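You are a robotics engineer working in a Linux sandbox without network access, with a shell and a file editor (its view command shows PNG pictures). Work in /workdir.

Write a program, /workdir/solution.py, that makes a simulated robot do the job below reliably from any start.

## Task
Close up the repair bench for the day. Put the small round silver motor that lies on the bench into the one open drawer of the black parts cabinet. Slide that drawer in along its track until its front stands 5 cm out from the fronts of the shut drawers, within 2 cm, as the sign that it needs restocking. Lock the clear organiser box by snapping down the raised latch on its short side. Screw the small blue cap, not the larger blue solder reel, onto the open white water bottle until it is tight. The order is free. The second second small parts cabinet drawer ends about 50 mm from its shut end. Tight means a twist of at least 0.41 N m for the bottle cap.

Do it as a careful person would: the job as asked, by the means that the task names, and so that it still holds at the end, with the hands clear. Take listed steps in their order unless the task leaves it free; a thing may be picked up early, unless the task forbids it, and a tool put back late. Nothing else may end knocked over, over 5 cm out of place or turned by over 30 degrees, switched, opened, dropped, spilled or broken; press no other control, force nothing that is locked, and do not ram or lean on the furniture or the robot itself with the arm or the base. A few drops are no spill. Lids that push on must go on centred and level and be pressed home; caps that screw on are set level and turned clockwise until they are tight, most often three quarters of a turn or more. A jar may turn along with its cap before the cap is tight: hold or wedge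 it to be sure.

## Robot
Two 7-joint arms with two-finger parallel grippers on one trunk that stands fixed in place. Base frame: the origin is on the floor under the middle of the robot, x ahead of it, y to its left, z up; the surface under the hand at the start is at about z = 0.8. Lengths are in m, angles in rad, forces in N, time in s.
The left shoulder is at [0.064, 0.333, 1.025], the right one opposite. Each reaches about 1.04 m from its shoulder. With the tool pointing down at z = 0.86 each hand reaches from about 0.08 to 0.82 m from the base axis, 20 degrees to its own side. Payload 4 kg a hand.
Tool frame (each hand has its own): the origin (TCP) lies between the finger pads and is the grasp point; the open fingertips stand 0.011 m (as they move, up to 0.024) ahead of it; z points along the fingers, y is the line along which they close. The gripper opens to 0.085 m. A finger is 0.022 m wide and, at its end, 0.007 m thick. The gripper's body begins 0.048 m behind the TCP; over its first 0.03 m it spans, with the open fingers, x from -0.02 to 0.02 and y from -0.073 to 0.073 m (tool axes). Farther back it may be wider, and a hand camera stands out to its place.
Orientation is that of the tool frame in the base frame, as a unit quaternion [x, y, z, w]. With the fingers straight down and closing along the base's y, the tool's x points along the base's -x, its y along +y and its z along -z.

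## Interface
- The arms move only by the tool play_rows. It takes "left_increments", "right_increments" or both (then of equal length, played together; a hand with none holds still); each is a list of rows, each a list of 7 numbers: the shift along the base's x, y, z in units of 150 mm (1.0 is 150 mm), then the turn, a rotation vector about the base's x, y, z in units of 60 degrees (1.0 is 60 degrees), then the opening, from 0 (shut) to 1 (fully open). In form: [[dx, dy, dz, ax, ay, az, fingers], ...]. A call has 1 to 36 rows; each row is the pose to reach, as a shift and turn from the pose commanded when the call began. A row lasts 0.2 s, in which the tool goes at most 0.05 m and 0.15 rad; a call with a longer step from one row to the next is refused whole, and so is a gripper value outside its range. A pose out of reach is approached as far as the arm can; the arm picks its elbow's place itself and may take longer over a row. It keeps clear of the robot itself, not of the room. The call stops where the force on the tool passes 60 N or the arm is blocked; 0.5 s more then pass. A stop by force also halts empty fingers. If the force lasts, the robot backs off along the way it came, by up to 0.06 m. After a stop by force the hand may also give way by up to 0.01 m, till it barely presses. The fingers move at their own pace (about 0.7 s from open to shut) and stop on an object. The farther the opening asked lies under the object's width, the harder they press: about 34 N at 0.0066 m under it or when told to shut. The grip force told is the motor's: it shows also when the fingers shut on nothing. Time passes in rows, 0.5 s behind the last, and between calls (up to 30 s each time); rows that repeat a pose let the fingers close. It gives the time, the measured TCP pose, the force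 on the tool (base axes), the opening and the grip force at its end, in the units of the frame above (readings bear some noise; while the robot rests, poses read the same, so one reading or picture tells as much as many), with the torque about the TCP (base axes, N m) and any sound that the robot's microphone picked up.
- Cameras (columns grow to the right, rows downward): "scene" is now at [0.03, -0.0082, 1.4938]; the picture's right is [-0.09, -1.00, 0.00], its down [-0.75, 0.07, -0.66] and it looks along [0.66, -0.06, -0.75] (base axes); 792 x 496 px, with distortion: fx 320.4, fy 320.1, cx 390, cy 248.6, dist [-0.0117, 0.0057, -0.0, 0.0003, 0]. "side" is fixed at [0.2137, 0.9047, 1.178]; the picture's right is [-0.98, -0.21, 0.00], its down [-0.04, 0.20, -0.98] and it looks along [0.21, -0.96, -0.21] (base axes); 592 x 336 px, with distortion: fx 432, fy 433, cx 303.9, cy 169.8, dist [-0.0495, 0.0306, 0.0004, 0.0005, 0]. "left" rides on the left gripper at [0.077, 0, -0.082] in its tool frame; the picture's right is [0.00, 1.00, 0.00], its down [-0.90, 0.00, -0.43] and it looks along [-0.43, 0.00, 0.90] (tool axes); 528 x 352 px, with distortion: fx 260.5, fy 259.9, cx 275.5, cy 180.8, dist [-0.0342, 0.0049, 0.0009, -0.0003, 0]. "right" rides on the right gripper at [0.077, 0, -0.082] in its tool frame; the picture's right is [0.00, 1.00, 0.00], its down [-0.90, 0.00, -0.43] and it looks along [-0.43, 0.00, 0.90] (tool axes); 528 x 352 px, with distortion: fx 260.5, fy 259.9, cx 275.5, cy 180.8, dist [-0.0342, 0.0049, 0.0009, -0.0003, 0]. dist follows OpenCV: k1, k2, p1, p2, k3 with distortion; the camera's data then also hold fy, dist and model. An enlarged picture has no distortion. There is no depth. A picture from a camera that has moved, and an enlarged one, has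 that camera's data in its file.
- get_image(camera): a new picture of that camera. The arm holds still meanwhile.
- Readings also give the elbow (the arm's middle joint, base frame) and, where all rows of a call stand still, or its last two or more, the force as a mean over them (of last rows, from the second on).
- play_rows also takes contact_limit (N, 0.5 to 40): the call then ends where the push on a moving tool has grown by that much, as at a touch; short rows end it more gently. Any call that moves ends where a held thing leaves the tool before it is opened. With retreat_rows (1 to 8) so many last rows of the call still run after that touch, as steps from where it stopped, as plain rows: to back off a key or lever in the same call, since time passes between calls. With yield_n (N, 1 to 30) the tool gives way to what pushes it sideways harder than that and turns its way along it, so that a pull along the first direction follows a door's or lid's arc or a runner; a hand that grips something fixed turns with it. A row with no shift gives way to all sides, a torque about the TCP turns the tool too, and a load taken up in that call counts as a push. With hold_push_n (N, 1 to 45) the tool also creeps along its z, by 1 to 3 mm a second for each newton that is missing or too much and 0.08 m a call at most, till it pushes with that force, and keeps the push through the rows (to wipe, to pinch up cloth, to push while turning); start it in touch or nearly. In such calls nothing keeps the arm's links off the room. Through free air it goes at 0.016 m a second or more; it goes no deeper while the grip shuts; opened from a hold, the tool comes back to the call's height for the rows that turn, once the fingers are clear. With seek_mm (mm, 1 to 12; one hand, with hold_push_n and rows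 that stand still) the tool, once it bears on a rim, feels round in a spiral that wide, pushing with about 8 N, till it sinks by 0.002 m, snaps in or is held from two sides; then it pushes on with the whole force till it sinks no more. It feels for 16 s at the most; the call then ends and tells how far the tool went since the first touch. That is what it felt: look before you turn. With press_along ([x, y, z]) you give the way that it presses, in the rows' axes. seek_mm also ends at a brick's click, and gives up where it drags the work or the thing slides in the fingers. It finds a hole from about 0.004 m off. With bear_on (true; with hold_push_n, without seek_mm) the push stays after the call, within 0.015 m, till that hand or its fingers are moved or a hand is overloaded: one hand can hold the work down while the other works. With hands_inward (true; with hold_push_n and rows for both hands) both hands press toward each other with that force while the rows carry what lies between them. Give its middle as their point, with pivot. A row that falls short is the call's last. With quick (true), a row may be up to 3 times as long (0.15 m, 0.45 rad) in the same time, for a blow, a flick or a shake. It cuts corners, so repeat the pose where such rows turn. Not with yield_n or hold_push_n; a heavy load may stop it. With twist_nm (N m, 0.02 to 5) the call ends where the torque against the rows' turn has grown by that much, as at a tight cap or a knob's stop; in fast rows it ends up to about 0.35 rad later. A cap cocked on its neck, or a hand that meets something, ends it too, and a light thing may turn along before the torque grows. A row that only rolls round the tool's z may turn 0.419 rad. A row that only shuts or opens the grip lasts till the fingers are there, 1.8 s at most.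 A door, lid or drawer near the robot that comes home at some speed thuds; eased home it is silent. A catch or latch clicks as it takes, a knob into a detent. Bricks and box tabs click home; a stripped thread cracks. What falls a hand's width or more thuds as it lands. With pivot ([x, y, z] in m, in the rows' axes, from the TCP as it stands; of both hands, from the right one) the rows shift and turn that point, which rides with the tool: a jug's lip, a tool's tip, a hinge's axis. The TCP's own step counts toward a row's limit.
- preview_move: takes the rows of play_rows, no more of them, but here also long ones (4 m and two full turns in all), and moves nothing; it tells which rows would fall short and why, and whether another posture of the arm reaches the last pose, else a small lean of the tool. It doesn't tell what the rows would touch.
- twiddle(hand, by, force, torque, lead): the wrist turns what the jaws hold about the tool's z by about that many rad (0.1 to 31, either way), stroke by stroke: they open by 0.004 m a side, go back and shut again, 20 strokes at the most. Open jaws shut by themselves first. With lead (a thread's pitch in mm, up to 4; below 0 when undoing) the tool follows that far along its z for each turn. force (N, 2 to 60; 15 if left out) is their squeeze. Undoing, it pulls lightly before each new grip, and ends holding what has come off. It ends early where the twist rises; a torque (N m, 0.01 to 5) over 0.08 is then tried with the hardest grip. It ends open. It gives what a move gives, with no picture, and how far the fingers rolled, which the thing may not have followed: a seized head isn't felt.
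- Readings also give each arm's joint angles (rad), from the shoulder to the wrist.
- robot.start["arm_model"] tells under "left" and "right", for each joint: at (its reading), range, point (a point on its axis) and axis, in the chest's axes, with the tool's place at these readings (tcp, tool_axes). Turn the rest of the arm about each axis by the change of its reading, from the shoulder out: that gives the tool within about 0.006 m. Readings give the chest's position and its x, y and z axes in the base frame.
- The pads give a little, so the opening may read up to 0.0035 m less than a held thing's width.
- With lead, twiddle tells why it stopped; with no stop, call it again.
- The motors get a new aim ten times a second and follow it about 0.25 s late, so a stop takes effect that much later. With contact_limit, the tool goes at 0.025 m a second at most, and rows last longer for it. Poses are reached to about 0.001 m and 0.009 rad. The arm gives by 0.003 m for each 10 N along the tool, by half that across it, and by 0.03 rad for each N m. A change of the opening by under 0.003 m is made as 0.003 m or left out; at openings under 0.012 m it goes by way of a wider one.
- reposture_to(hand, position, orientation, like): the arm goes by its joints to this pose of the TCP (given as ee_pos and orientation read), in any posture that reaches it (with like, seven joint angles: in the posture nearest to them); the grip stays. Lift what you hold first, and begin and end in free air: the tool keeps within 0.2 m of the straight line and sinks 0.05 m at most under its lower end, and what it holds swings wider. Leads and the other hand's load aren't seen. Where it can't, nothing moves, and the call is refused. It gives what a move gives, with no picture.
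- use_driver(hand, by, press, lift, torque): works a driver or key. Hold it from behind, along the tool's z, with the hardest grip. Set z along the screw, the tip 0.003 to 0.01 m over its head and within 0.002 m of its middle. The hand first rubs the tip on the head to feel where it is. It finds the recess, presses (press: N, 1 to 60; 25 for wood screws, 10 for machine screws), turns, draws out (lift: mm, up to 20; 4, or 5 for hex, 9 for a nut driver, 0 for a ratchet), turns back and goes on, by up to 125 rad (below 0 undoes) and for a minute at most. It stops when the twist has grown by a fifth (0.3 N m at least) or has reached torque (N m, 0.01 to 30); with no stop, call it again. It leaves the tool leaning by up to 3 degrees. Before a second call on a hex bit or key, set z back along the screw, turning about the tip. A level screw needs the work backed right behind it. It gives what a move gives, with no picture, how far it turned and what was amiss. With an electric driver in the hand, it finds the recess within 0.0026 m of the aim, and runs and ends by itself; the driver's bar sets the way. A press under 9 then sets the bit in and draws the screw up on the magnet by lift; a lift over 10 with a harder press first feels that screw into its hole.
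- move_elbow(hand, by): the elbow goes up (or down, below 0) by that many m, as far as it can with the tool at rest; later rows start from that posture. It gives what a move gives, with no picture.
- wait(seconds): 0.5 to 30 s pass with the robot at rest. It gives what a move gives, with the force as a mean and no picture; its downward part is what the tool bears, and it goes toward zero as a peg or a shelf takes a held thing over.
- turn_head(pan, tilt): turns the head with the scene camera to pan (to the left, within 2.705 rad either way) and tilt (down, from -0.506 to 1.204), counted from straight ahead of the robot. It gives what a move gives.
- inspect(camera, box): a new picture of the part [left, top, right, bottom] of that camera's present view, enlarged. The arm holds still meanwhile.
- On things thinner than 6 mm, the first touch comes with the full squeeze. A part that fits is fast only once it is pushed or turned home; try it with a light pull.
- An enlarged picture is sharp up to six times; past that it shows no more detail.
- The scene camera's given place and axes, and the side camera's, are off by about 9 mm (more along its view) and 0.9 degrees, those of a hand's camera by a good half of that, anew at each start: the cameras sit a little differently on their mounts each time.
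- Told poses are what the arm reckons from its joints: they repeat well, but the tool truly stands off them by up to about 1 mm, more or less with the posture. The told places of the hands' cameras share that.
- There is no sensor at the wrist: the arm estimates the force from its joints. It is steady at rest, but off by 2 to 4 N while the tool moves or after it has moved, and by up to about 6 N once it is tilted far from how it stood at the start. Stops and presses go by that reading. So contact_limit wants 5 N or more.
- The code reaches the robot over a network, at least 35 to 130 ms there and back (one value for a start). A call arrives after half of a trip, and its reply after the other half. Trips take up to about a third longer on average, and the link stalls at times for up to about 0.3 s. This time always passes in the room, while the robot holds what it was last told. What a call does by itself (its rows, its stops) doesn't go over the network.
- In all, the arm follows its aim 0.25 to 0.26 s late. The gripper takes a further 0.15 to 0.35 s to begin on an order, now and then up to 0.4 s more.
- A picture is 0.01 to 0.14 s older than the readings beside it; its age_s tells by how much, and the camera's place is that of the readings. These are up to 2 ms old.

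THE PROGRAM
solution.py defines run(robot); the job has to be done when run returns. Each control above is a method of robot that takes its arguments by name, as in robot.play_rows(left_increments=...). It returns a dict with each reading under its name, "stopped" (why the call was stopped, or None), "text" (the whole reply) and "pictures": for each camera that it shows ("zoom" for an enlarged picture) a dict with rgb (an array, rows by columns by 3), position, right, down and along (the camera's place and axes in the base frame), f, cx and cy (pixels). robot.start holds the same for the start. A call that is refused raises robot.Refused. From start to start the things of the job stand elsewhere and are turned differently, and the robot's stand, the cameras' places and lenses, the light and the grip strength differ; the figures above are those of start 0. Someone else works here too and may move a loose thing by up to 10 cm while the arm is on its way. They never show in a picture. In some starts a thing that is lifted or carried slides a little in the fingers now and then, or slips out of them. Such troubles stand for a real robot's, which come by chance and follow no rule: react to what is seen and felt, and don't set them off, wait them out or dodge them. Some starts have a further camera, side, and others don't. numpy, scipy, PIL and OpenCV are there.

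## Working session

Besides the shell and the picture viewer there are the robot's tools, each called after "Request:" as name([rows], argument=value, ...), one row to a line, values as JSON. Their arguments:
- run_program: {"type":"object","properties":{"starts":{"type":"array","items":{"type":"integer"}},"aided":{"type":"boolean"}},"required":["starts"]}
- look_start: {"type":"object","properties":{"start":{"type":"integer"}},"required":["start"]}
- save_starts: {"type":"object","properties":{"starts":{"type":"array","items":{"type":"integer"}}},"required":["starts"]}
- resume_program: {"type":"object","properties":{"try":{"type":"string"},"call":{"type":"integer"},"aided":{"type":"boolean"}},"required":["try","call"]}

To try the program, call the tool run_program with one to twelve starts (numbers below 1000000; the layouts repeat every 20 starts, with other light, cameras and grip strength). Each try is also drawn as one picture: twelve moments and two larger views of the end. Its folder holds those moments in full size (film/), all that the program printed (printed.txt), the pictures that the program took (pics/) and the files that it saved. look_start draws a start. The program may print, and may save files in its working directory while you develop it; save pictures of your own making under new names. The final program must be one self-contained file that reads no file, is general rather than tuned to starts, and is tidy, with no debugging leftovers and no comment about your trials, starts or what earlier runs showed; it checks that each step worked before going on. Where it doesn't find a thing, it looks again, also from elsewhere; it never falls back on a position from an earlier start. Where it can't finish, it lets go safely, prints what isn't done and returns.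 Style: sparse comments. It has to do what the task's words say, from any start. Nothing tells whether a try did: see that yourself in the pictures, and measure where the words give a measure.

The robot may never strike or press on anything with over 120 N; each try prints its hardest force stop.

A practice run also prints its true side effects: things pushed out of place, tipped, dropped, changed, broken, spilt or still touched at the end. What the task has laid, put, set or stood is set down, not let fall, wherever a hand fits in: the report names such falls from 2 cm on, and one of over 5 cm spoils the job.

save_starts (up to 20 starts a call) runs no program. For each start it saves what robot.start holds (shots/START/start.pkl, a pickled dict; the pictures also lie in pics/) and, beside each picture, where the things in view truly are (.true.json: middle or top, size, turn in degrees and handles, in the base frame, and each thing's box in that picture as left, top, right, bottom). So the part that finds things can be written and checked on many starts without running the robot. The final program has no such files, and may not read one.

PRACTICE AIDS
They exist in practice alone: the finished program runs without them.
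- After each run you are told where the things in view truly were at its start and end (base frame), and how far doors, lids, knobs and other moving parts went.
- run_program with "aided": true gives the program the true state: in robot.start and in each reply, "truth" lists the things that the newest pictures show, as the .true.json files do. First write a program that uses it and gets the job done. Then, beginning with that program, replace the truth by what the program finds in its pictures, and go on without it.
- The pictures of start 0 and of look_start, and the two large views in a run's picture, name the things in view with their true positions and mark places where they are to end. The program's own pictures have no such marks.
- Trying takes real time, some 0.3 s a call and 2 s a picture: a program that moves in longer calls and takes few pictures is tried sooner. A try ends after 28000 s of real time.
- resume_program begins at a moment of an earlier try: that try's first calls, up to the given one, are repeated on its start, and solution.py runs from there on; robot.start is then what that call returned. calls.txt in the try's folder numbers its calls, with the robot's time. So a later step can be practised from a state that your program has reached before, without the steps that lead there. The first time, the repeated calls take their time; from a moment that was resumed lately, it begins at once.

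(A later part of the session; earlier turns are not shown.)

View /workdir/pics/v.png

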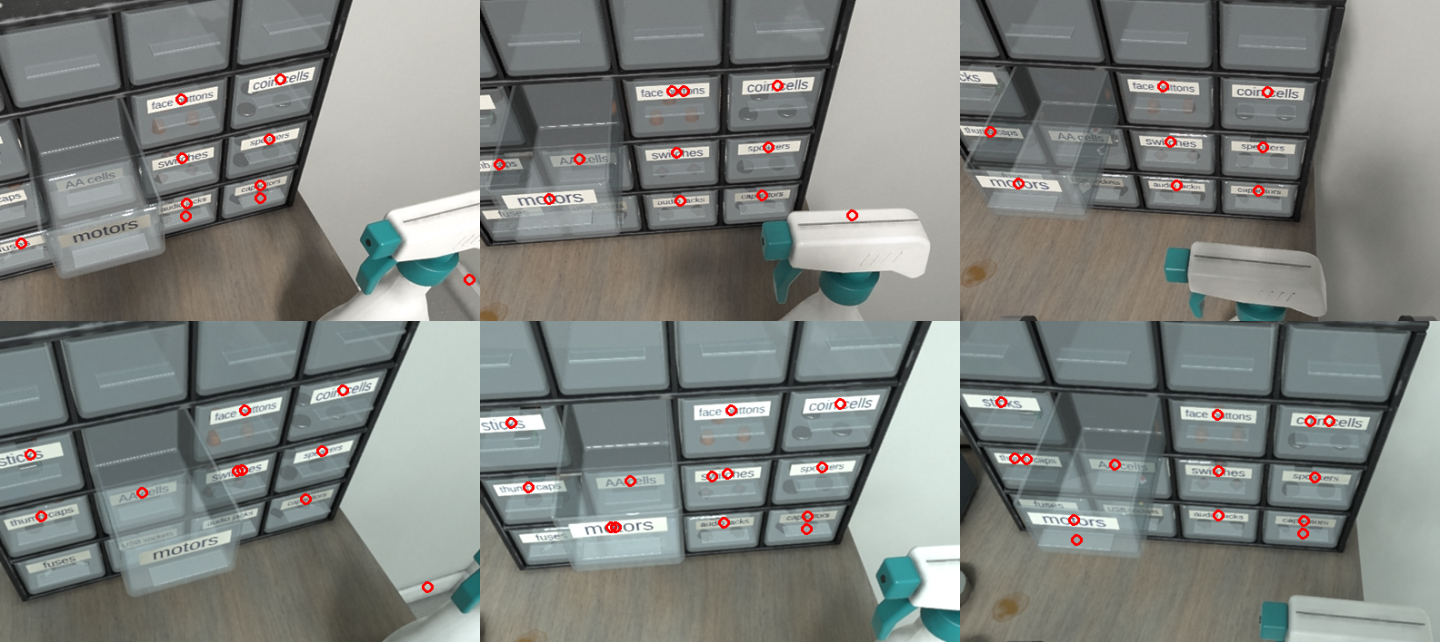

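```bash
cd /workdir/dev && wc -l p1.py p2.py p3.py p4.py wrap.py && cat build.sh && cat p1.py
```

```text
  196 p1.py
  257 p2.py
  350 p3.py
  414 p4.py
   67 wrap.py
 1284 total
#!/bin/bash
cd /workdir/dev; cat p1.py p2.py p3.py p4.py > main.py
if [ "$1" = clean ]; then cp main.py ../solution.py; else cat main.py wrap.py $@ > ../solution.py; fi
python -m py_compile ../solution.py && wc -l main.py
"""Closes up the repair bench: locks the box, stores the motor, sets the drawer and caps the bottle."""
import collections
import itertools

import cv2
import numpy as np
from scipy.ndimage import gaussian_filter1d
from scipy.optimize import least_squares
from scipy.spatial.transform import Rotation as Rot

UP = np.array([0.0, 0.0, 1.0])
STILL = [(np.zeros(3), np.zeros(3))] * 3
OPEN, FINGER_W = 0.085, 0.022
CAMERA_AT, CAMERA_ALONG = np.array([0.077, 0, -0.082]), np.array([-0.43, 0, 0.903])
FREE_AIR = 0.34  # over the bench; a hand travels at this height or above
LEANS = (0, 0.12, -0.12, 0.24, -0.24, 0.4, -0.4, 0.6, -0.6, 0.8)
HOVER = 0.09  # over a thing, for the last look at it
TRIES = 6
TIPPING_YAW = 1.95  # the way the right hand leans when it has to turn the cap over

# The x and y looked at, then the hand's yaw, lean and bearing of the lean; mirrored for the right hand.
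CALIBRATION_VIEWS = ((0.55, 0.15, -2.1, 0, 0), (0.6, 0.05, -1.0, 0.5, 0), (0.6, 0.1, 0.1, 0.65, -0.7),
                     (0.55, 0.2, 1.2, 0.4, 0.6), (0.62, 0.1, 0.2, 0.9, 0.1))
# The angle off the cabinet's normal and the hand's height.
CABINET_VIEWS = ((-0.45, 0.36), (-0.1, 0.34), (0.2, 0.4), (0.05, 0.47), (-0.28, 0.44), (-0.6, 0.46),
                 (-0.28, 0.34), (0.1, 0.34), (0.35, 0.46))

# Sizes of the things; heights count from the bench.
MOTOR_R = 0.010
CAP_R, CAP_H, CAP_EDGE_Z = 0.0167, 0.016, 0.0153
BOTTLE_R, SHOULDER_Z, RING_R, RING_Z, RIM_Z, CAPPED_Z = 0.043, 0.168, 0.017, 0.2115, 0.228, 0.232
LID_L, LID_W, LID_Z = 0.118, 0.076, 0.046  # half length and half width
LABEL_W, FLOOR_UNDER_LABEL = 0.064, 0.046

DRAWER_OUT = 0.05
TWIST, TIGHT = 0.62, 0.5  # N m aimed at and accepted, with a margin over the 0.41 that is asked

Found = collections.namedtuple("Found", "score at yaw")
Drawer = collections.namedtuple("Drawer", "label inward out")
Thing = collections.namedtuple("Thing", "name see level step enough")


class Trouble(Exception):
    """A step did not go as it should."""


class Refusal(Trouble):
    """The robot would not make a move."""


# ---------------------------------------------------------------- geometry

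def heading(angle):
    return np.array([np.cos(angle), np.sin(angle), 0.0])


def bearing(v):
    return np.arctan2(v[1], v[0])


def apart(a, b):
    return np.hypot(a[0] - b[0], a[1] - b[1])


def at_height(p, z):
    return np.array([p[0], p[1], z])


def floats(values):
    return [float(v) for v in values]


def groups(items, near):
    result = []
    for item in items:
        group = next((g for g in result if near(g[0], item)), None)
        if group is None:
            result.append([item])
        else:
            group.append(item)
    return result


def attitude(yaw, lean=0.0, toward=None):
    """Fingers down with the camera on the side `yaw`, then leant to point `toward` a bearing."""
    axis = np.cross(heading(yaw if toward is None else toward), UP)
    return Rot.from_rotvec(lean * axis) * spin(yaw) * Rot.from_quat([1, 0, 0, 0])


def spin(angle):
    return Rot.from_rotvec(angle * UP)


def camera_yaw(R):
    return bearing(R.apply([1, 0, 0]))


def tip_reach(width):
    """How far the fingertips stand ahead of the TCP at this opening."""
    return np.sqrt(0.0575 ** 2 - (width / 2 - 0.0057) ** 2) - 0.0332


def hand_balls(p, R, width):
    """The hand and wrist as balls: their middles and radii."""
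    tip, half = tip_reach(width), width / 2
    balls = [(0.08, 0, -0.094, 0.024), (-0.036, 0, -0.098, 0.024), (0, 0, -0.09, 0.039), (0, 0, -0.125, 0.041)]
    balls += [(0, 0, -z, 0.046) for z in (0.16, 0.2, 0.24)] + [(0, 0, -z, 0.06) for z in (0.27, 0.31)]
    for s in (-1, 1):
        balls += [(0, s * (half + 0.004), tip - 0.012, 0.012), (0, s * (half + 0.018), tip - 0.048, 0.018),
                  (0, s * 0.054, -0.064, 0.019), (0.062, s * 0.028, -0.147, 0.024)]
    balls = np.array(balls)
    return p + R.apply(balls[:, :3]), balls[:, 3]


def camera_pose(target, R, distance):
    """The tool's pose that has `target` in the middle of its camera's picture."""
    return target - R.apply(CAMERA_ALONG * distance + CAMERA_AT), R


# ---------------------------------------------------------------- cameras

class View:
    """A picture with its camera's data, corrected by the error of the camera's mount."""

    def __init__(self, data, mount):
        self.rgb = np.ascontiguousarray(data["rgb"])
        self.size = np.array(self.rgb.shape[1::-1])
        self.K = np.array([[data["f"], 0, data["cx"]], [0, data.get("fy", data["f"]), data["cy"]], [0, 0, 1]])
        self.dist = np.array(data.get("dist", np.zeros(5)), float)
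        axes = Rot.from_matrix(np.array([data["right"], data["down"], data["along"]]).T)
        self.pos = data["position"] + axes.apply(mount[:3])
        self.R = (axes * Rot.from_rotvec(mount[3:])).as_matrix()

    def project(self, points):
        d = (points - self.pos) @ self.R
        xy = d[..., :2] / np.maximum(d[..., 2:], 1e-3)
        r2 = np.minimum((xy ** 2).sum(-1, keepdims=True), 3)
        k1, k2, p1, p2 = self.dist[:4]
        xy = xy * (1 + k1 * r2 + k2 * r2 ** 2 + 2 * (xy @ [p2, p1])[..., None]) + r2 * [p2, p1]
        return xy * np.diag(self.K)[:2] + self.K[:2, 2]

    def rays(self, pixels):
        xy = cv2.undistortPoints(np.asarray(pixels, float).reshape(-1, 1, 2), self.K, self.dist)[:, 0]
        d = np.c_[xy, np.ones(len(xy))] @ self.R.T
        return d / np.linalg.norm(d, axis=1, keepdims=True)

    def on_level(self, pixels, z):
        d = self.rays(pixels)
        return self.pos + d * (z - self.pos[2]) / d[:, 2:]


def meet(pa, da, pb, db):
    """Where pairs of rays come nearest, and by what angle they miss each other."""
    n = np.cross(da, db)
    nn = np.maximum((n * n).sum(-1), 1e-9)
    s = (np.cross(pb - pa, db) * n).sum(-1) / nn
    t = (np.cross(pb - pa, da) * n).sum(-1) / nn
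    miss = (n @ (pb - pa)) / np.sqrt(nn) / np.hypot(s, t)
    return (pa + da * s[..., None] + pb + db * t[..., None]) / 2, np.where((s > 0.05) & (t > 0.05), miss, 1.0)


def calibrate(pictures):
    """The mount's error and the bench's height, from pictures that one hand took in several poses."""
    sift = cv2.SIFT_create(2500, contrastThreshold=0.008)
    found = [sift.detectAndCompute(cv2.cvtColor(p["rgb"], cv2.COLOR_RGB2GRAY), None) for p in pictures]
    pixels = [cv2.KeyPoint_convert(keys) - 0.25 for keys, _ in found]  # SIFT's doubling shifts them
    pairs = []
    for i, j in itertools.combinations(range(len(pictures)), 2):
        matches = cv2.BFMatcher().knnMatch(found[i][1], found[j][1], k=2)
        good = np.array([(a.queryIdx, a.trainIdx) for a, b in matches if a.distance < 0.75 * b.distance])
        if len(good) >= 8:
            pairs.append((i, j, pixels[i][good[:, 0]], pixels[j][good[:, 1]]))
    if len(pairs) < 3:
        raise Trouble("a hand's camera saw too little to be calibrated")

    def cross(mount):
        v = [View(p, mount) for p in pictures]
        met = [meet(v[i].pos, v[i].rays(a), v[j].pos, v[j].rays(b)) for i, j, a, b in pairs]
        return np.hstack([m[0][:, 2] for m in met]), np.hstack([m[1] for m in met])

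    def gaps(x):
        v = [View(p, x[:6]) for p in pictures]
        return np.vstack([v[i].on_level(a, x[6]) - v[j].on_level(b, x[6]) for i, j, a, b in pairs])[:, :2]

    mount = np.zeros(6)
    for scale in (0.008, 0.002):
        mount = least_squares(lambda m: np.r_[cross(m)[1] / scale, m / 0.02], mount, loss="cauchy", x_scale=0.005).x
    heights, miss = cross(mount)
    heights = heights[np.abs(miss) < 0.003]
    x = np.r_[mount, max(heights, key=lambda z: np.sum(np.abs(heights - z) < 0.0015))]
    for limit in (0.003, 0.0015):
        flat = np.linalg.norm(gaps(x), axis=1) < limit
        x = least_squares(lambda x: gaps(x)[flat].ravel() / 0.0003, x, loss="cauchy", x_scale=0.005).x
    return x[:6], x[6]
```

```bash
cd /workdir/dev && cat p2.py
```

```text
# ---------------------------------------------------------------- seeing

def ramp(values, low, high):
    return np.clip((values - low) / (high - low), 0, 1).astype(np.float32)


def blueness(rgb):
    return ramp(np.log((rgb[..., 2] + 10.0) / (rgb[..., 0] + 10.0)), 0.12, 0.42)


def thin_lines(image):
    return cv2.morphologyEx(image.astype(np.float32), cv2.MORPH_TOPHAT, np.ones((5, 5)))


def block(near, far, half):
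    return lambda u, v: (near <= u) & (u <= far) & (np.abs(v) <= half)


def ring(inner, outer, at=0.0):
    return lambda u, v: (inner <= np.hypot(u - at, v)) & (np.hypot(u - at, v) <= outer)


def without(shape, hole):
    return lambda u, v: shape(u, v) & ~hole(u, v)


def better(*finds):
    return max(finds, key=lambda found: found.score)


class Plan:
    """Views laid out on one level as seen from above, with cues that hardly depend on the light."""

    def __init__(self, views, middle, half, step, skip=()):
        lines = [np.arange(-h, h, step) for h in np.broadcast_to(half, 2)]
        self.step, self.grid = step, np.stack(np.meshgrid(*lines, [0.0]), -1)[:, :, 0] + middle
        rgb = np.zeros(self.grid.shape, np.uint8)
        for view in views:
            pixels = view.project(self.grid).astype(np.float32)
            cv2.remap(view.rgb, pixels, None, cv2.INTER_LINEAR, rgb, cv2.BORDER_TRANSPARENT)
        self.allowed = seen = rgb.any(axis=2)
        if not seen.any():
            raise Trouble("a place to look at was out of the camera's view")
        for place in skip:
            self.allowed = self.allowed & (self.distances(place) > 0.04)
        log = np.log(rgb + np.float32(10))
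        light, warmth = log.mean(axis=2), log[..., 0] - log[..., 2]
        self.light = light - np.median(light[seen])
        self.warmth = np.where(seen, warmth - np.percentile(warmth[seen], 60), 0)
        self.blue = blueness(rgb) * (rgb[..., 2] > rgb[..., 1])
        self.grey = ramp(self.warmth, -0.04, -0.14) * ramp(self.warmth, -0.5, -0.35)
        self.brass = ramp(self.warmth, 0.05, 0.3)
        self.bare = ramp(np.abs(self.warmth), 0.12, 0.07) * ramp(self.light, -1.0, -0.7)

    def distances(self, place):
        return np.linalg.norm((self.grid - place)[..., :2], axis=2)

    def mask(self, shape, yaw, reach=None):
        n = (len(self.grid) - 1) / 2 if reach is None else int(reach / self.step)
        x, y = np.meshgrid(*[np.arange(-n, n + 1) * self.step] * 2)
        return shape(x * np.cos(yaw) + y * np.sin(yaw), y * np.cos(yaw) - x * np.sin(yaw))

    def match(self, parts, reach, yaws=(0.0,)):
        """Where the cues, each averaged over its part of a shape, have the largest weighted product."""
        n = int(reach / self.step)
        best = Found(-1, None, None)
        for yaw in yaws:
            score = self.allowed[n:-n, n:-n]
            for cue, part, weight in parts:
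                mask = self.mask(part, yaw, reach).astype(np.float32)
                score = score * np.abs(cv2.matchTemplate(cue, mask / mask.sum(), cv2.TM_CCORR)) ** weight
            if score.max() > best.score:
                best = Found(score.max(), self.grid[n:, n:][np.unravel_index(score.argmax(), score.shape)], yaw)
        return best


def see_motor(plan):
    """A grey can with a brass weight before it, or on top if it stands. The yaw points to the weight."""
    lying = [(plan.grey, block(-0.007, 0.007, 0.009), 1), (plan.brass, block(0.0125, 0.0175, 0.0065), 0.5),
             (plan.bare, ring(0.017, 0.022, 0.004), 3)]
    standing = [(plan.grey, without(ring(0, 0.0095), block(0, 1, 1)), 1), (plan.brass, block(0.002, 0.007, 0.005), 1),
                (plan.bare, ring(0.0125, 0.017), 6)]
    return better(plan.match(lying, 0.027, np.arange(0, 2 * np.pi, min(0.2, 150 * plan.step))),
                  plan.match(standing, 0.018, np.arange(0, 2 * np.pi, 0.4)))


def see_cap(plan):
    """A blue disc that is smaller than the solder reel. Only on its side does it have a yaw, that of its axis."""
    flat = plan.match([(plan.blue, ring(0, 0.016), 3), (1 - plan.blue, ring(0.019, 0.024), 1.5)], 0.025)
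    ends = without(block(-0.008, 0.008, 0.026), block(-1, 1, 0.021))
    faces = without(block(-0.017, 0.017, 0.012), block(-0.012, 0.012, 1))
    parts = [(plan.blue, block(-0.007, 0.007, 0.016), 6), (1 - plan.blue, ends, 4), (1 - plan.blue, faces, 2)]
    return better(flat._replace(yaw=None), plan.match(parts, 0.028, np.arange(0, np.pi, 0.2)))


def is_upright(cap, views):
    """Lying flat, and evenly lit rather than hollow."""
    plan = Plan(views, cap.at + CAP_H / 2 * UP, 0.02, 0.0005)
    radii = plan.distances(cap.at)
    shade = np.percentile(plan.light[radii < 0.016], 90) - np.percentile(plan.light[radii < 0.012], 25)
    return cap.yaw is None and shade < 0.25


def see_neck(plan):
    """The open bottle: a thin blue collar on a white shoulder, round a darker mouth."""
    collar = ramp(thin_lines(-plan.warmth), 0.05, 0.2)
    plain = (1 - plan.blue) * (1 - collar)
    white = ramp(plan.light, 0, 0.25) * plain
    halves = [lambda u, v, a=a: ring(0.015, 0.0175)(u, v) & (u * np.cos(a) + v * np.sin(a) > 0.004)
              for a in np.arange(4) * np.pi / 2]
    parts = [(plain, ring(0, 0.012), 3), (1 - white, ring(0, 0.015), 0.3),
             (plain, ring(0.02, 0.03), 3), (white, ring(0.02, 0.038), 1)]
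    return plan.match(parts + [(collar, half, 0.25) for half in halves], 0.039)


def see_capped(plan):
    """The cap on the bottle's white shoulder."""
    white = ramp(plan.light, 0, 0.25) * (1 - plan.blue)
    parts = [(plan.blue, ring(0, CAP_R), 1), (1 - plan.blue, ring(0.02, 0.026), 1), (white, ring(0.02, 0.03), 1)]
    return plan.match(parts, 0.031)


def see_lid(plan):
    """The clear box: a grey rectangle with a bright outline."""
    def lid(margin):
        return block(-LID_L - margin, LID_L + margin, LID_W + margin)

    lines = ramp(thin_lines(plan.light), 0.04, 0.15)
    parts = [(lines, without(lid(0.002), lid(-0.002)), 1), (plan.grey, lid(0), 1),
             (plan.bare, without(lid(0.02), lid(0.008)), 1)]
    return plan.match(parts, 0.17, np.arange(0, np.pi, 0.025))


def see_latch(views, hinge, yaw):
    """The raised latch: a pale flap with bare bench round it. Its place is that of its hinge."""
    plan = Plan(views, hinge, 0.06, 0.0005)
    pale, flap = ramp(plan.warmth, -0.03, -0.08), block(0.002, 0.022, 0.018)
    parts = [(pale, flap, 1), (1 - pale, block(0.0235, 0.029, 0.018), 1),
             (1 - pale, without(block(0.008, 0.022, 0.025), flap), 1)]
    found = plan.match(parts, 0.04, [yaw])
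    return found if found.score > 0.7 and abs((found.at - hinge) @ heading(yaw)) < 0.008 else None


MOTOR = Thing("motor", see_motor, MOTOR_R, 0.0013, 0.23)
CAP = Thing("cap", see_cap, CAP_H / 2, 0.0013, 0.7)
NECK = Thing("bottle's neck", see_neck, RING_Z, 0.0012, 0.11)
CAPPED = Thing("capped bottle", see_capped, CAPPED_Z - CAP_H / 4, 0.001, 0.4)
BOX = Thing("organiser box", see_lid, LID_Z, 0.002, 0.2)


def fit_outline(view, outline, firmness):
    """The offsets `x` that lay an outline on a blue thing's edge. `outline(x)` gives points and their outward ways."""
    blue = cv2.GaussianBlur(view.rgb[..., 2] - view.rgb[..., 0].astype(np.float32), None, 1.2)
    x = np.zeros(len(firmness))
    for reach in (0.012, 0.006, 0.002, 0.001):
        points, ways = outline(x)
        pixels = view.project(points[:, None] + ways[:, None] * np.arange(-reach, reach, 0.00005)[:, None])
        profiles = cv2.remap(blue, pixels.astype(np.float32), None, cv2.INTER_LINEAR)
        steepest = gaussian_filter1d(profiles, 4, order=1, mode="nearest").argmin(axis=1)
        edge = pixels[np.arange(len(pixels)), steepest]
        normals = (view.project(points + 0.001 * np.cross(ways, UP)) - view.project(points)) @ [[0, 1], [-1, 0]]
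        normals *= 2 * reach / (normals * (pixels[:, -1] - pixels[:, 0])).sum(axis=1, keepdims=True)

        def misses(x):
            return ((view.project(outline(x)[0]) - edge) * normals).sum(axis=1)

        x = least_squares(lambda x: np.r_[misses(x), x * firmness * reach], x,
                          loss="cauchy", f_scale=reach / 8, x_scale=0.001).x
    if np.mean((np.abs(misses(x)) < 0.0003) & (profiles[:, 0] - profiles[:, -1] > 12)) < 0.7:
        raise Trouble("a blue edge is not where it was seen before")
    return x


def fan(middle, half):
    return np.array([heading(middle + a) for a in np.linspace(-half, half, 60)])


def fit_circle(view, guess, side):
    """The middle of the level blue circle near `guess`, from its far (side 1) or near (-1) edge."""
    spokes = fan(bearing(side * (guess - view.pos)), 1.45)
    x, y, wider = fit_outline(view, lambda x: (guess + [x[0], x[1], 0] + spokes * (CAP_R + x[2]), spokes), [0, 0, 300])
    if abs(wider) > 0.0015:
        raise Trouble("a blue circle has not the size of the cap")
    return guess + [x, y, 0]


def fit_held_cap(view, middle, closing):
    """The middle of a cap that was taken level at `middle`, and how it has tilted about the closing line."""
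    far = fan(bearing(middle - view.pos), 1.2)
    spokes = np.vstack([far, -far])
    edges = spokes * CAP_R + np.repeat([CAP_EDGE_Z - CAP_H / 2, -CAP_H / 2], len(far))[:, None] * UP

    def outline(x):
        tilt = Rot.from_rotvec(closing * x[3] / CAP_R)
        return middle + x[:3] + tilt.apply(edges), tilt.apply(spokes)

    x = fit_outline(view, outline, [30, 30, 30, 100])
    return middle + x[:3], x[3] / CAP_R


def see_labels(view):
    """Rays to the middles of pale, wide patches with writing on them, and how far off their width puts them."""
    grey, found = cv2.cvtColor(view.rgb, cv2.COLOR_RGB2GRAY), []
    for level in range(240, 80, -5):
        mask = (grey > level).astype(np.uint8)
        for contour in cv2.findContours(mask, cv2.RETR_CCOMP, cv2.CHAIN_APPROX_SIMPLE)[0]:
            short, long = sorted(cv2.minAreaRect(contour)[1])
            if 25 < long and 3.2 * short < long < 14 * short and cv2.contourArea(contour) > 0.72 * long * short:
                inside = cv2.fillConvexPoly(np.zeros_like(mask), cv2.convexHull(contour), 1) > 0
                if 0.45 < mask[inside].mean() < 0.95:
                    pixels = np.argwhere(inside)[:, ::-1]
                    found.append((*pixels.mean(axis=0), np.sqrt(12 * np.linalg.eigvalsh(np.cov(pixels.T))[1])))
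    labels = []
    for group in groups(found, lambda a, b: apart(a, b) < 5):
        if len(group) > 2:
            u, v, width = np.median(group, axis=0)
            ray = view.rays([u, v])[0]
            labels.append((ray, LABEL_W * view.K[0, 0] / width / (ray @ view.R[:, 2])))
    return labels


def see_cabinet(views):
    """Roughly where the labels crowd, or None."""
    points = [view.pos + ray * far for view in views for ray, far in see_labels(view)]
    crowds = [[q for q in points if np.linalg.norm(q - p) < 0.2] for p in points]
    crowd = max(crowds, key=len, default=[])
    return np.median(crowd, axis=0) if len(crowd) >= 4 else None


def place_labels(views):
    """The places of the labels on which at least three views agree."""
    seen = [(view.pos, ray, far) for view in views for ray, far in see_labels(view)]

    def votes(point):
        ways = [((point - pos) / far, ray) for pos, ray, far in seen]
        return sum(np.linalg.norm(np.cross(way, ray)) < 0.006 and abs(way @ ray - 1) < 0.18 for way, ray in ways)

    met = [meet(pa, a, pb, b) for (pa, a, _), (pb, b, _) in itertools.combinations(seen, 2) if apart(pa, pb) > 0.05]
    points = sorted((p for p, miss in met if abs(miss) < 0.006 and votes(p) >= 3), key=votes, reverse=True)
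    return np.array([np.median(group, axis=0) for group in groups(points, lambda a, b: np.linalg.norm(a - b) < 0.012)])


def see_drawer(views):
    """The drawer whose label stands out from the plane of the other labels, or None."""
    labels = place_labels(views)
    planes = [labels[np.abs((labels - a) @ heading(bearing(b - a) + np.pi / 2)) < 0.006]
              for a, b in itertools.combinations(labels, 2) if apart(a, b) > 0.15]
    shut = max(planes, key=len, default=[])
    if len(shut) < 4:
        return None
    middle = shut.mean(axis=0)
    inward = np.r_[np.linalg.svd((shut - middle)[:, :2])[2][1], 0]
    inward *= np.sign(inward @ (middle - views[0].pos))
    out = (middle - labels) @ inward
    return Drawer(labels[out.argmax()], inward, out.max()) if out.max() > 0.015 else None
```

```bash
cd /workdir/dev && cat p3.py
```

```text
# ---------------------------------------------------------------- moving

class Arm:
    def __init__(self, rig, name):
        self.rig, self.name, self.side = rig, name, 1 if name == "left" else -1
        model, chest = rig.last["arm_model"][name], np.array(rig.last["chest position"])
        self.at, self.range = np.array(model["at"]), np.array(model["range"])
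        self.points, self.axes = np.array(model["point"]) + chest, np.array(model["axis"])
        self.tcp, self.tool = np.array(model["tcp"]) + chest, np.array(model["tool_axes"]).T
        self.shoulder = self.points[1]
        self.opening = OPEN
        self.taken_at = None  # the pose in which the hand took what it carries

    def read(self, what):
        return self.rig.last[f"{self.name}_{what}"]

    @property
    def p(self):
        return np.array(self.read("ee_pos"))

    @property
    def R(self):
        return Rot.from_quat(self.read("orientation"))

    @property
    def width(self):
        return self.read("gripper_width")

    def outward(self, p):
        return bearing(p - self.shoulder)

    def forward(self, q):
        R, t, points, axes = np.eye(3), np.zeros(3), [], []
        turns = Rot.from_rotvec(self.axes * (q - self.at)[:, None]).as_matrix()
        for turn, point, axis in zip(turns, self.points, self.axes):
            points.append(R @ point + t)
            axes.append(R @ axis)
            t, R = t + R @ (point - turn @ point), R @ turn
        return R @ self.tcp + t, R @ self.tool, np.array(points), np.array(axes)

    def posture(self, p, R):
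        """Joint angles with the elbow up for this pose, and how far they keep from their limits."""
        q = np.array([-self.side * self.outward(p - R.apply([0, 0, 0.31])), 0.5, 0, 1.4, 0, 1.2, 0])
        free = [0, 1, 3, 4, 5, 6]
        for _ in range(60):
            tcp, tool, points, axes = self.forward(q)
            error = np.r_[p - tcp, 0.3 * (R * Rot.from_matrix(tool).inv()).as_rotvec()]
            if np.linalg.norm(error) < 1e-3:
                if q[5] < 0:
                    q[4:] = q[4] + np.pi, -q[5], q[6] + np.pi
                q = (q + np.pi) % (2 * np.pi) - np.pi
                return q, min(*(q - self.range[:, 0]), *(self.range[:, 1] - q), q[3] - 0.2)
            J = np.c_[np.cross(axes, tcp - points), 0.3 * axes].T[:, free]
            step = np.linalg.solve(J.T @ J + 1e-4 * np.eye(6), J.T @ error)
            q[free] += step * min(1, 0.4 / np.abs(step).max())
        return q, -1

    def aloft(self, p, R):
        """The place in free air over `p`, drawn in if it would be out of reach."""
        high = self.rig.above(p)
        places = (high - back * heading(self.outward(p)) for back in (0, 0.02, 0.04, 0.06))
        return next((place for place in places if self.posture(place, R)[1] > 0.2), high)

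    def ease(self, p, R):
        """The least room in the joints on the way down to this pose."""
        return min(self.posture(p, R)[1], self.posture(self.aloft(p, R), R)[1])

    def easiest(self, poses):
        """The first of the poses that leaves the joints ample room, or else the one that leaves most."""
        return max(poses, key=lambda pose: min(self.ease(*pose), 0.5))

    def play(self, steps, **options):
        """Steps are (shift, turn) from the present pose."""
        rows = [floats([*shift / 0.15, *turn / (np.pi / 3), min(1, self.opening / OPEN)]) for shift, turn in steps]
        return self.rig.call("play_rows", **{f"{self.name}_increments": rows}, **options)

    def grip(self, opening):
        self.opening = opening
        self.play(STILL)

    def slide(self, p, R=None, speed=0.2, **options):
        """A straight move that may be stopped; gives the reply."""
        R = self.R if R is None else R
        while True:
            shift, turn = p - self.p, (R * self.R.inv()).as_rotvec()
            n = int(max(np.linalg.norm(shift) / (0.2 * speed), np.linalg.norm(turn) / 0.14)) + 1
            steps = [(shift * i / n, turn * i / n) for i in range(1, min(n, 35) + 1)]
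            reply = self.play(steps + steps[-1:], **options)
            if n <= 35 or reply["stopped"] or np.linalg.norm(p - self.p) > np.linalg.norm(shift):
                return reply

    def move(self, p, R=None, **options):
        """A straight move that has to arrive."""
        R = self.R if R is None else R
        for _ in range(3):
            stopped = self.slide(p, R, **options)["stopped"]
            if np.linalg.norm(p - self.p) < (0.004 if stopped else 0.002) and (R * self.R.inv()).magnitude() < 0.05:
                return
            if stopped:
                break
        raise Trouble(f"the {self.name} hand was stopped on its way")

    def settle(self, p, R):
        """Moves until the hand stands right at `p`."""
        for _ in range(4):
            self.move(p, R, speed=0.1)
            if apart(p, self.p) < 0.0003:
                return

    def roll(self, angle, **options):
        """Turns clockwise as seen from above, by 3.6 rad at most."""
        n = int(abs(angle) / 0.1) + 1
        return self.play([(np.zeros(3), -UP * angle * i / n) for i in range(1, min(n, 36) + 1)], **options)

    def twist(self):
        """The torque against a clockwise turn, at rest."""
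        return self.rig.call("wait", seconds=0.5)[f"{self.name}_wrist_torque"][2]

    def rise(self):
        """Up into free air; a hand that leans too far for that straightens on the way."""
        if self.p[2] < self.rig.bench + FREE_AIR - 0.02:
            R = self.R
            if self.posture(self.aloft(self.p, R), R)[1] < 0:
                self.move(self.p + 0.04 * UP)
                R = attitude(bearing(R.apply([0, 1, 0])) + np.pi / 2)
            self.move(self.aloft(self.p, R), R)

    def travel(self, p, R):
        """To a pose by way of the free air above the bench; a long way down ends at a touch."""
        if self.ease(p, R) < 0.05:
            raise Trouble(f"a place is out of the {self.name} arm's reach")
        self.rise()
        high = self.aloft(p, R)
        if np.linalg.norm(high - self.p) > 0.003 or (R * self.R.inv()).magnitude() > 0.02:
            try:
                self.reposture(high, R)
            except Refusal:
                self.move(high)
                self.reposture(high, R)
        self.move(p, R, **({"contact_limit": 15} if high[2] - p[2] > 0.1 else {}))

    def reposture(self, p, R):
        pose = dict(position=floats(p), orientation=floats(R.as_quat()), like=floats(self.posture(p, R)[0]))
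        if self.rig.call("reposture_to", hand=self.name, **pose)["stopped"]:
            raise Trouble(f"the {self.name} hand was stopped, or lost what it carried")

    def park(self):
        self.travel(np.array([0.36, 0.58 * self.side, self.rig.bench + FREE_AIR]), attitude(0.7 * self.side))

    def take(self, p, R, width):
        """Goes down to `p` and grips a thing of about this width."""
        self.grip(width + 0.016)
        self.move(p + 0.03 * UP, R)
        self.slide(p, R, contact_limit=10)
        if self.p[2] > p[2] + 0.008:
            raise Trouble(f"the {self.name} fingers came down on something")
        self.grip(0)
        self.taken_at = self.p, self.R
        self.check_load(width)

    def lift(self):
        self.move(self.p + 0.03 * UP, speed=0.05)

    def is_held_down(self):
        """Takes the push off, and tries a light pull."""
        self.slide(self.p + 0.002 * UP)
        return bool(self.slide(self.p + 0.01 * UP, contact_limit=6)["stopped"])

    def check_load(self, width):
        if abs(self.width - width) > 0.004:
            raise Trouble(f"the {self.name} hand does not hold what it should")

    def release(self, margin=0.016):
        self.grip(self.width + margin)
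        self.taken_at = None

    def set_down(self, p, R):
        """Lowers the load from just over `p` until it stands, and lets go."""
        self.move(p + 0.02 * UP, R)
        if self.width < 0.004:
            raise Trouble(f"the {self.name} hand has lost its load")
        self.slide(p - 0.002 * UP, R, contact_limit=6)
        self.release()

    def let_go(self):
        """Puts back what the hand carries, and leaves it open in free air."""
        if self.taken_at is not None and self.width > 0.004:
            p, R = self.taken_at
            if apart(p, self.p) > 0.01:
                self.travel(p + 0.02 * UP, R)
            self.set_down(p, R)
        elif self.opening == 0 and self.width > 0.004:
            self.release()
        self.taken_at = None
        self.rise()
        if self.opening < OPEN:
            self.grip(OPEN)


class Rig:
    """The robot, and what it has seen of the bench."""

    def __init__(self, robot):
        self.robot, self.last = robot, robot.start
        self.left, self.right = Arm(self, "left"), Arm(self, "right")
        self.mounts = {camera: np.zeros(6) for camera in ("left", "right", "scene")}
        self.bench = 0.8
        self.overview = self.bottle = self.drawer = self.empty_drawer = None
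        self.latch_clicked = self.cap_started = False

    def call(self, name, **arguments):
        try:
            self.last = getattr(self.robot, name)(**arguments)
        except self.robot.Refused as refusal:
            raise Refusal(f"a move was refused: {refusal}") from refusal
        return self.last

    def above(self, p):
        return at_height(p, max(p[2], self.bench + FREE_AIR))

    def shift_camera(self, arm, shift):
        """Corrects the place of a hand's camera by a shift in the base frame."""
        self.mounts[arm.name][:3] += View(self.picture(arm.name), np.zeros(6)).R.T @ shift

    def picture(self, camera):
        return self.robot.get_image(camera=camera)["pictures"][camera]

    def enlarged(self, camera, corner, span):
        box = [int(v) for v in (*corner, *(corner + span))]
        return View(self.robot.inspect(camera=camera, box=box)["pictures"]["zoom"], self.mounts[camera])

    def look(self, arm, at, half):
        """The hand camera's whole picture, and an enlargement that reaches `half` to each side of `at`."""
        whole = View(self.picture(arm.name), self.mounts[arm.name])
        share = 2 * half * whole.K[0, 0] / np.linalg.norm(at - whole.pos) / whole.size[1]
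        span = whole.size * np.clip(share, 1 / 6, 0.9)
        return [whole, self.enlarged(arm.name, np.clip(whole.project(at) - span / 2, 0, whole.size - span), span)]

    def circle(self, arm, guess, side):
        return fit_circle(self.look(arm, guess, 0.035)[1], guess, side)

    def scan(self, camera, n):
        """The whole picture and its n by n enlarged parts."""
        whole = View(self.picture(camera), self.mounts[camera])
        span = whole.size * 1.1 / n
        corners = itertools.product(*[np.linspace(0, room, n) for room in whole.size - span])
        return [whole] + [self.enlarged(camera, np.array(corner), span) for corner in corners]

    def overhead(self, arm, p):
        """Looks down on a place from high up, as steeply as the arm allows."""
        lean = np.clip(1.5 * (apart(p, arm.shoulder) - 0.1), 0, 0.44)
        arm.travel(*camera_pose(at_height(p, self.bench + 0.05), attitude(arm.outward(p), lean), 0.45))

    def surveys(self, arm):
        """Views of the bench: the head's last ones, new ones, and then the hand's from several places."""
        if self.overview is not None:
            yield self.overview
        self.left.park()
        self.right.park()
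        self.call("turn_head", pan=0.0, tilt=0.85)
        self.overview = self.scan("scene", 3)
        yield self.overview
        for x, y in ((0.4, 0.0), (0.35, 0.3), (0.55, 0.25), (0.55, -0.05), (0.35, -0.2)):
            self.overhead(arm, np.array([x, y * arm.side, 0]))
            yield self.scan(arm.name, 2)

    def spot(self, thing, views, near, half, step=None, skip=(), strictness=1.0):
        found = thing.see(Plan(views, at_height(near, self.bench + thing.level), half, step or thing.step, skip))
        return found if found.score > strictness * thing.enough else None

    def guesses(self, arm, thing):
        """Places where a thing may be, from one survey after another."""
        tried = []
        for survey in self.surveys(arm):
            for _ in range(2):
                guess = self.spot(thing, survey, (0.5, 0), (0.42, 0.75), skip=tried[-4:], strictness=0.6)
                if guess is not None:
                    tried.append(guess.at)
                    yield guess.at

    def locate(self, arm, thing, half=0.15, known=None):
        """Finds a thing and confirms it from above; gives the find and the views of it."""
        for guess in itertools.chain([] if known is None else [known], self.guesses(arm, thing)):
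            try:
                self.overhead(arm, guess)
            except Trouble:
                continue
            views = self.look(arm, at_height(guess, self.bench + thing.level), min(half, 0.17))
            self.note_bottle(views, guess)
            found = self.spot(thing, views, guess, half)
            if found is not None:
                return found, views
        raise Trouble(f"the {thing.name} was not found")

    def note_bottle(self, views, near):
        found = self.spot(NECK, views, near, 0.25)
        if found is not None:
            self.bottle = found.at

    def clearance(self, p, R, width):
        """The gap between the hand and the bottle."""
        if self.bottle is None:
            return np.inf
        middles, radii = hand_balls(p, R, width)
        lows = middles[:, 2] - radii / 2 - self.bench
        bottle = np.interp(lows, [SHOULDER_Z, RING_Z, RIM_Z + 0.02, RIM_Z + 0.1], [BOTTLE_R, RING_R, RING_R, -0.1])
        return np.min(np.linalg.norm((middles - self.bottle)[:, :2], axis=1) - radii - bottle)

    def roomiest(self, arm, poses, width):
        """The first of the poses that is in reach and well clear of the bottle, or else the clearest."""
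        gaps = [min(self.clearance(p, R, width), 0.012) for p, R in poses]
        for margin, i in itertools.product((0.15, 0.06), np.argsort(np.negative(gaps), kind="stable")):
            if gaps[i] > 0.003 and arm.ease(*poses[i]) > margin:
                return poses[i]
        raise Trouble(f"there is no room for the {arm.name} hand")

    def clear_place(self, arm, leaving):
        """The most open place on a strip before the robot, not counting the thing at `leaving`."""
        middle = np.array([0.355, -0.11, self.bench])
        self.overhead(arm, middle)
        plan = Plan(self.look(arm, middle, 0.2), middle, 0.2, 0.002)
        bare = (cv2.blur(plan.bare * plan.allowed, (5, 5)) > 0.4) | (plan.distances(leaving) < 0.04)
        room = cv2.distanceTransform(bare.astype(np.uint8), cv2.DIST_L2, 5) * plan.step
        room = np.minimum(room, (plan.distances(self.bottle) - 0.08) / 2) * plan.mask(block(-0.02, 0.02, 0.08), 0)
        return plan.grid[np.unravel_index(room.argmax(), room.shape)]

    def grasp_pose(self, middle, R, width):
        """The pose that has `middle` between the pads and the fingertips just off the bench."""
        edges = np.linspace(-FINGER_W / 2, FINGER_W / 2, 23)
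        pad = R.apply([(x, 0, tip_reach(width) - back) for x in edges for back in np.arange(0, 0.035, 0.0005)])
        z = self.bench + 0.003 - pad[:, 2].min()
        touching = pad[np.abs(z + pad[:, 2] - middle[2]) < 0.002]
        return at_height(middle - touching.mean(axis=0), z), R

    def best_grasp(self, arm, middle, yaws, width, views):
        """As upright a grasp as there is room for, with the fingers coming down on bare bench."""
        plan = Plan(views, middle, 0.04, 0.001)
        fingers = without(block(-0.013, 0.013, width / 2 + 0.017), block(-1, 1, width / 2 + 0.003))
        clutter = {yaw: max(0, 0.85 - plan.bare[plan.mask(fingers, yaw)].mean()) for yaw in yaws}
        choices = sorted(itertools.product(LEANS, yaws), key=lambda c: abs(c[0]) + 3 * clutter[c[1]])

        def grasps(*skews):
            return [self.grasp_pose(middle, attitude(yaw + s, lean), width) for lean, yaw in choices for s in skews]

        try:
            return self.roomiest(arm, grasps(0), width + 0.016)
        except Trouble:
            return self.roomiest(arm, grasps(0.25, -0.25), width + 0.016)
```

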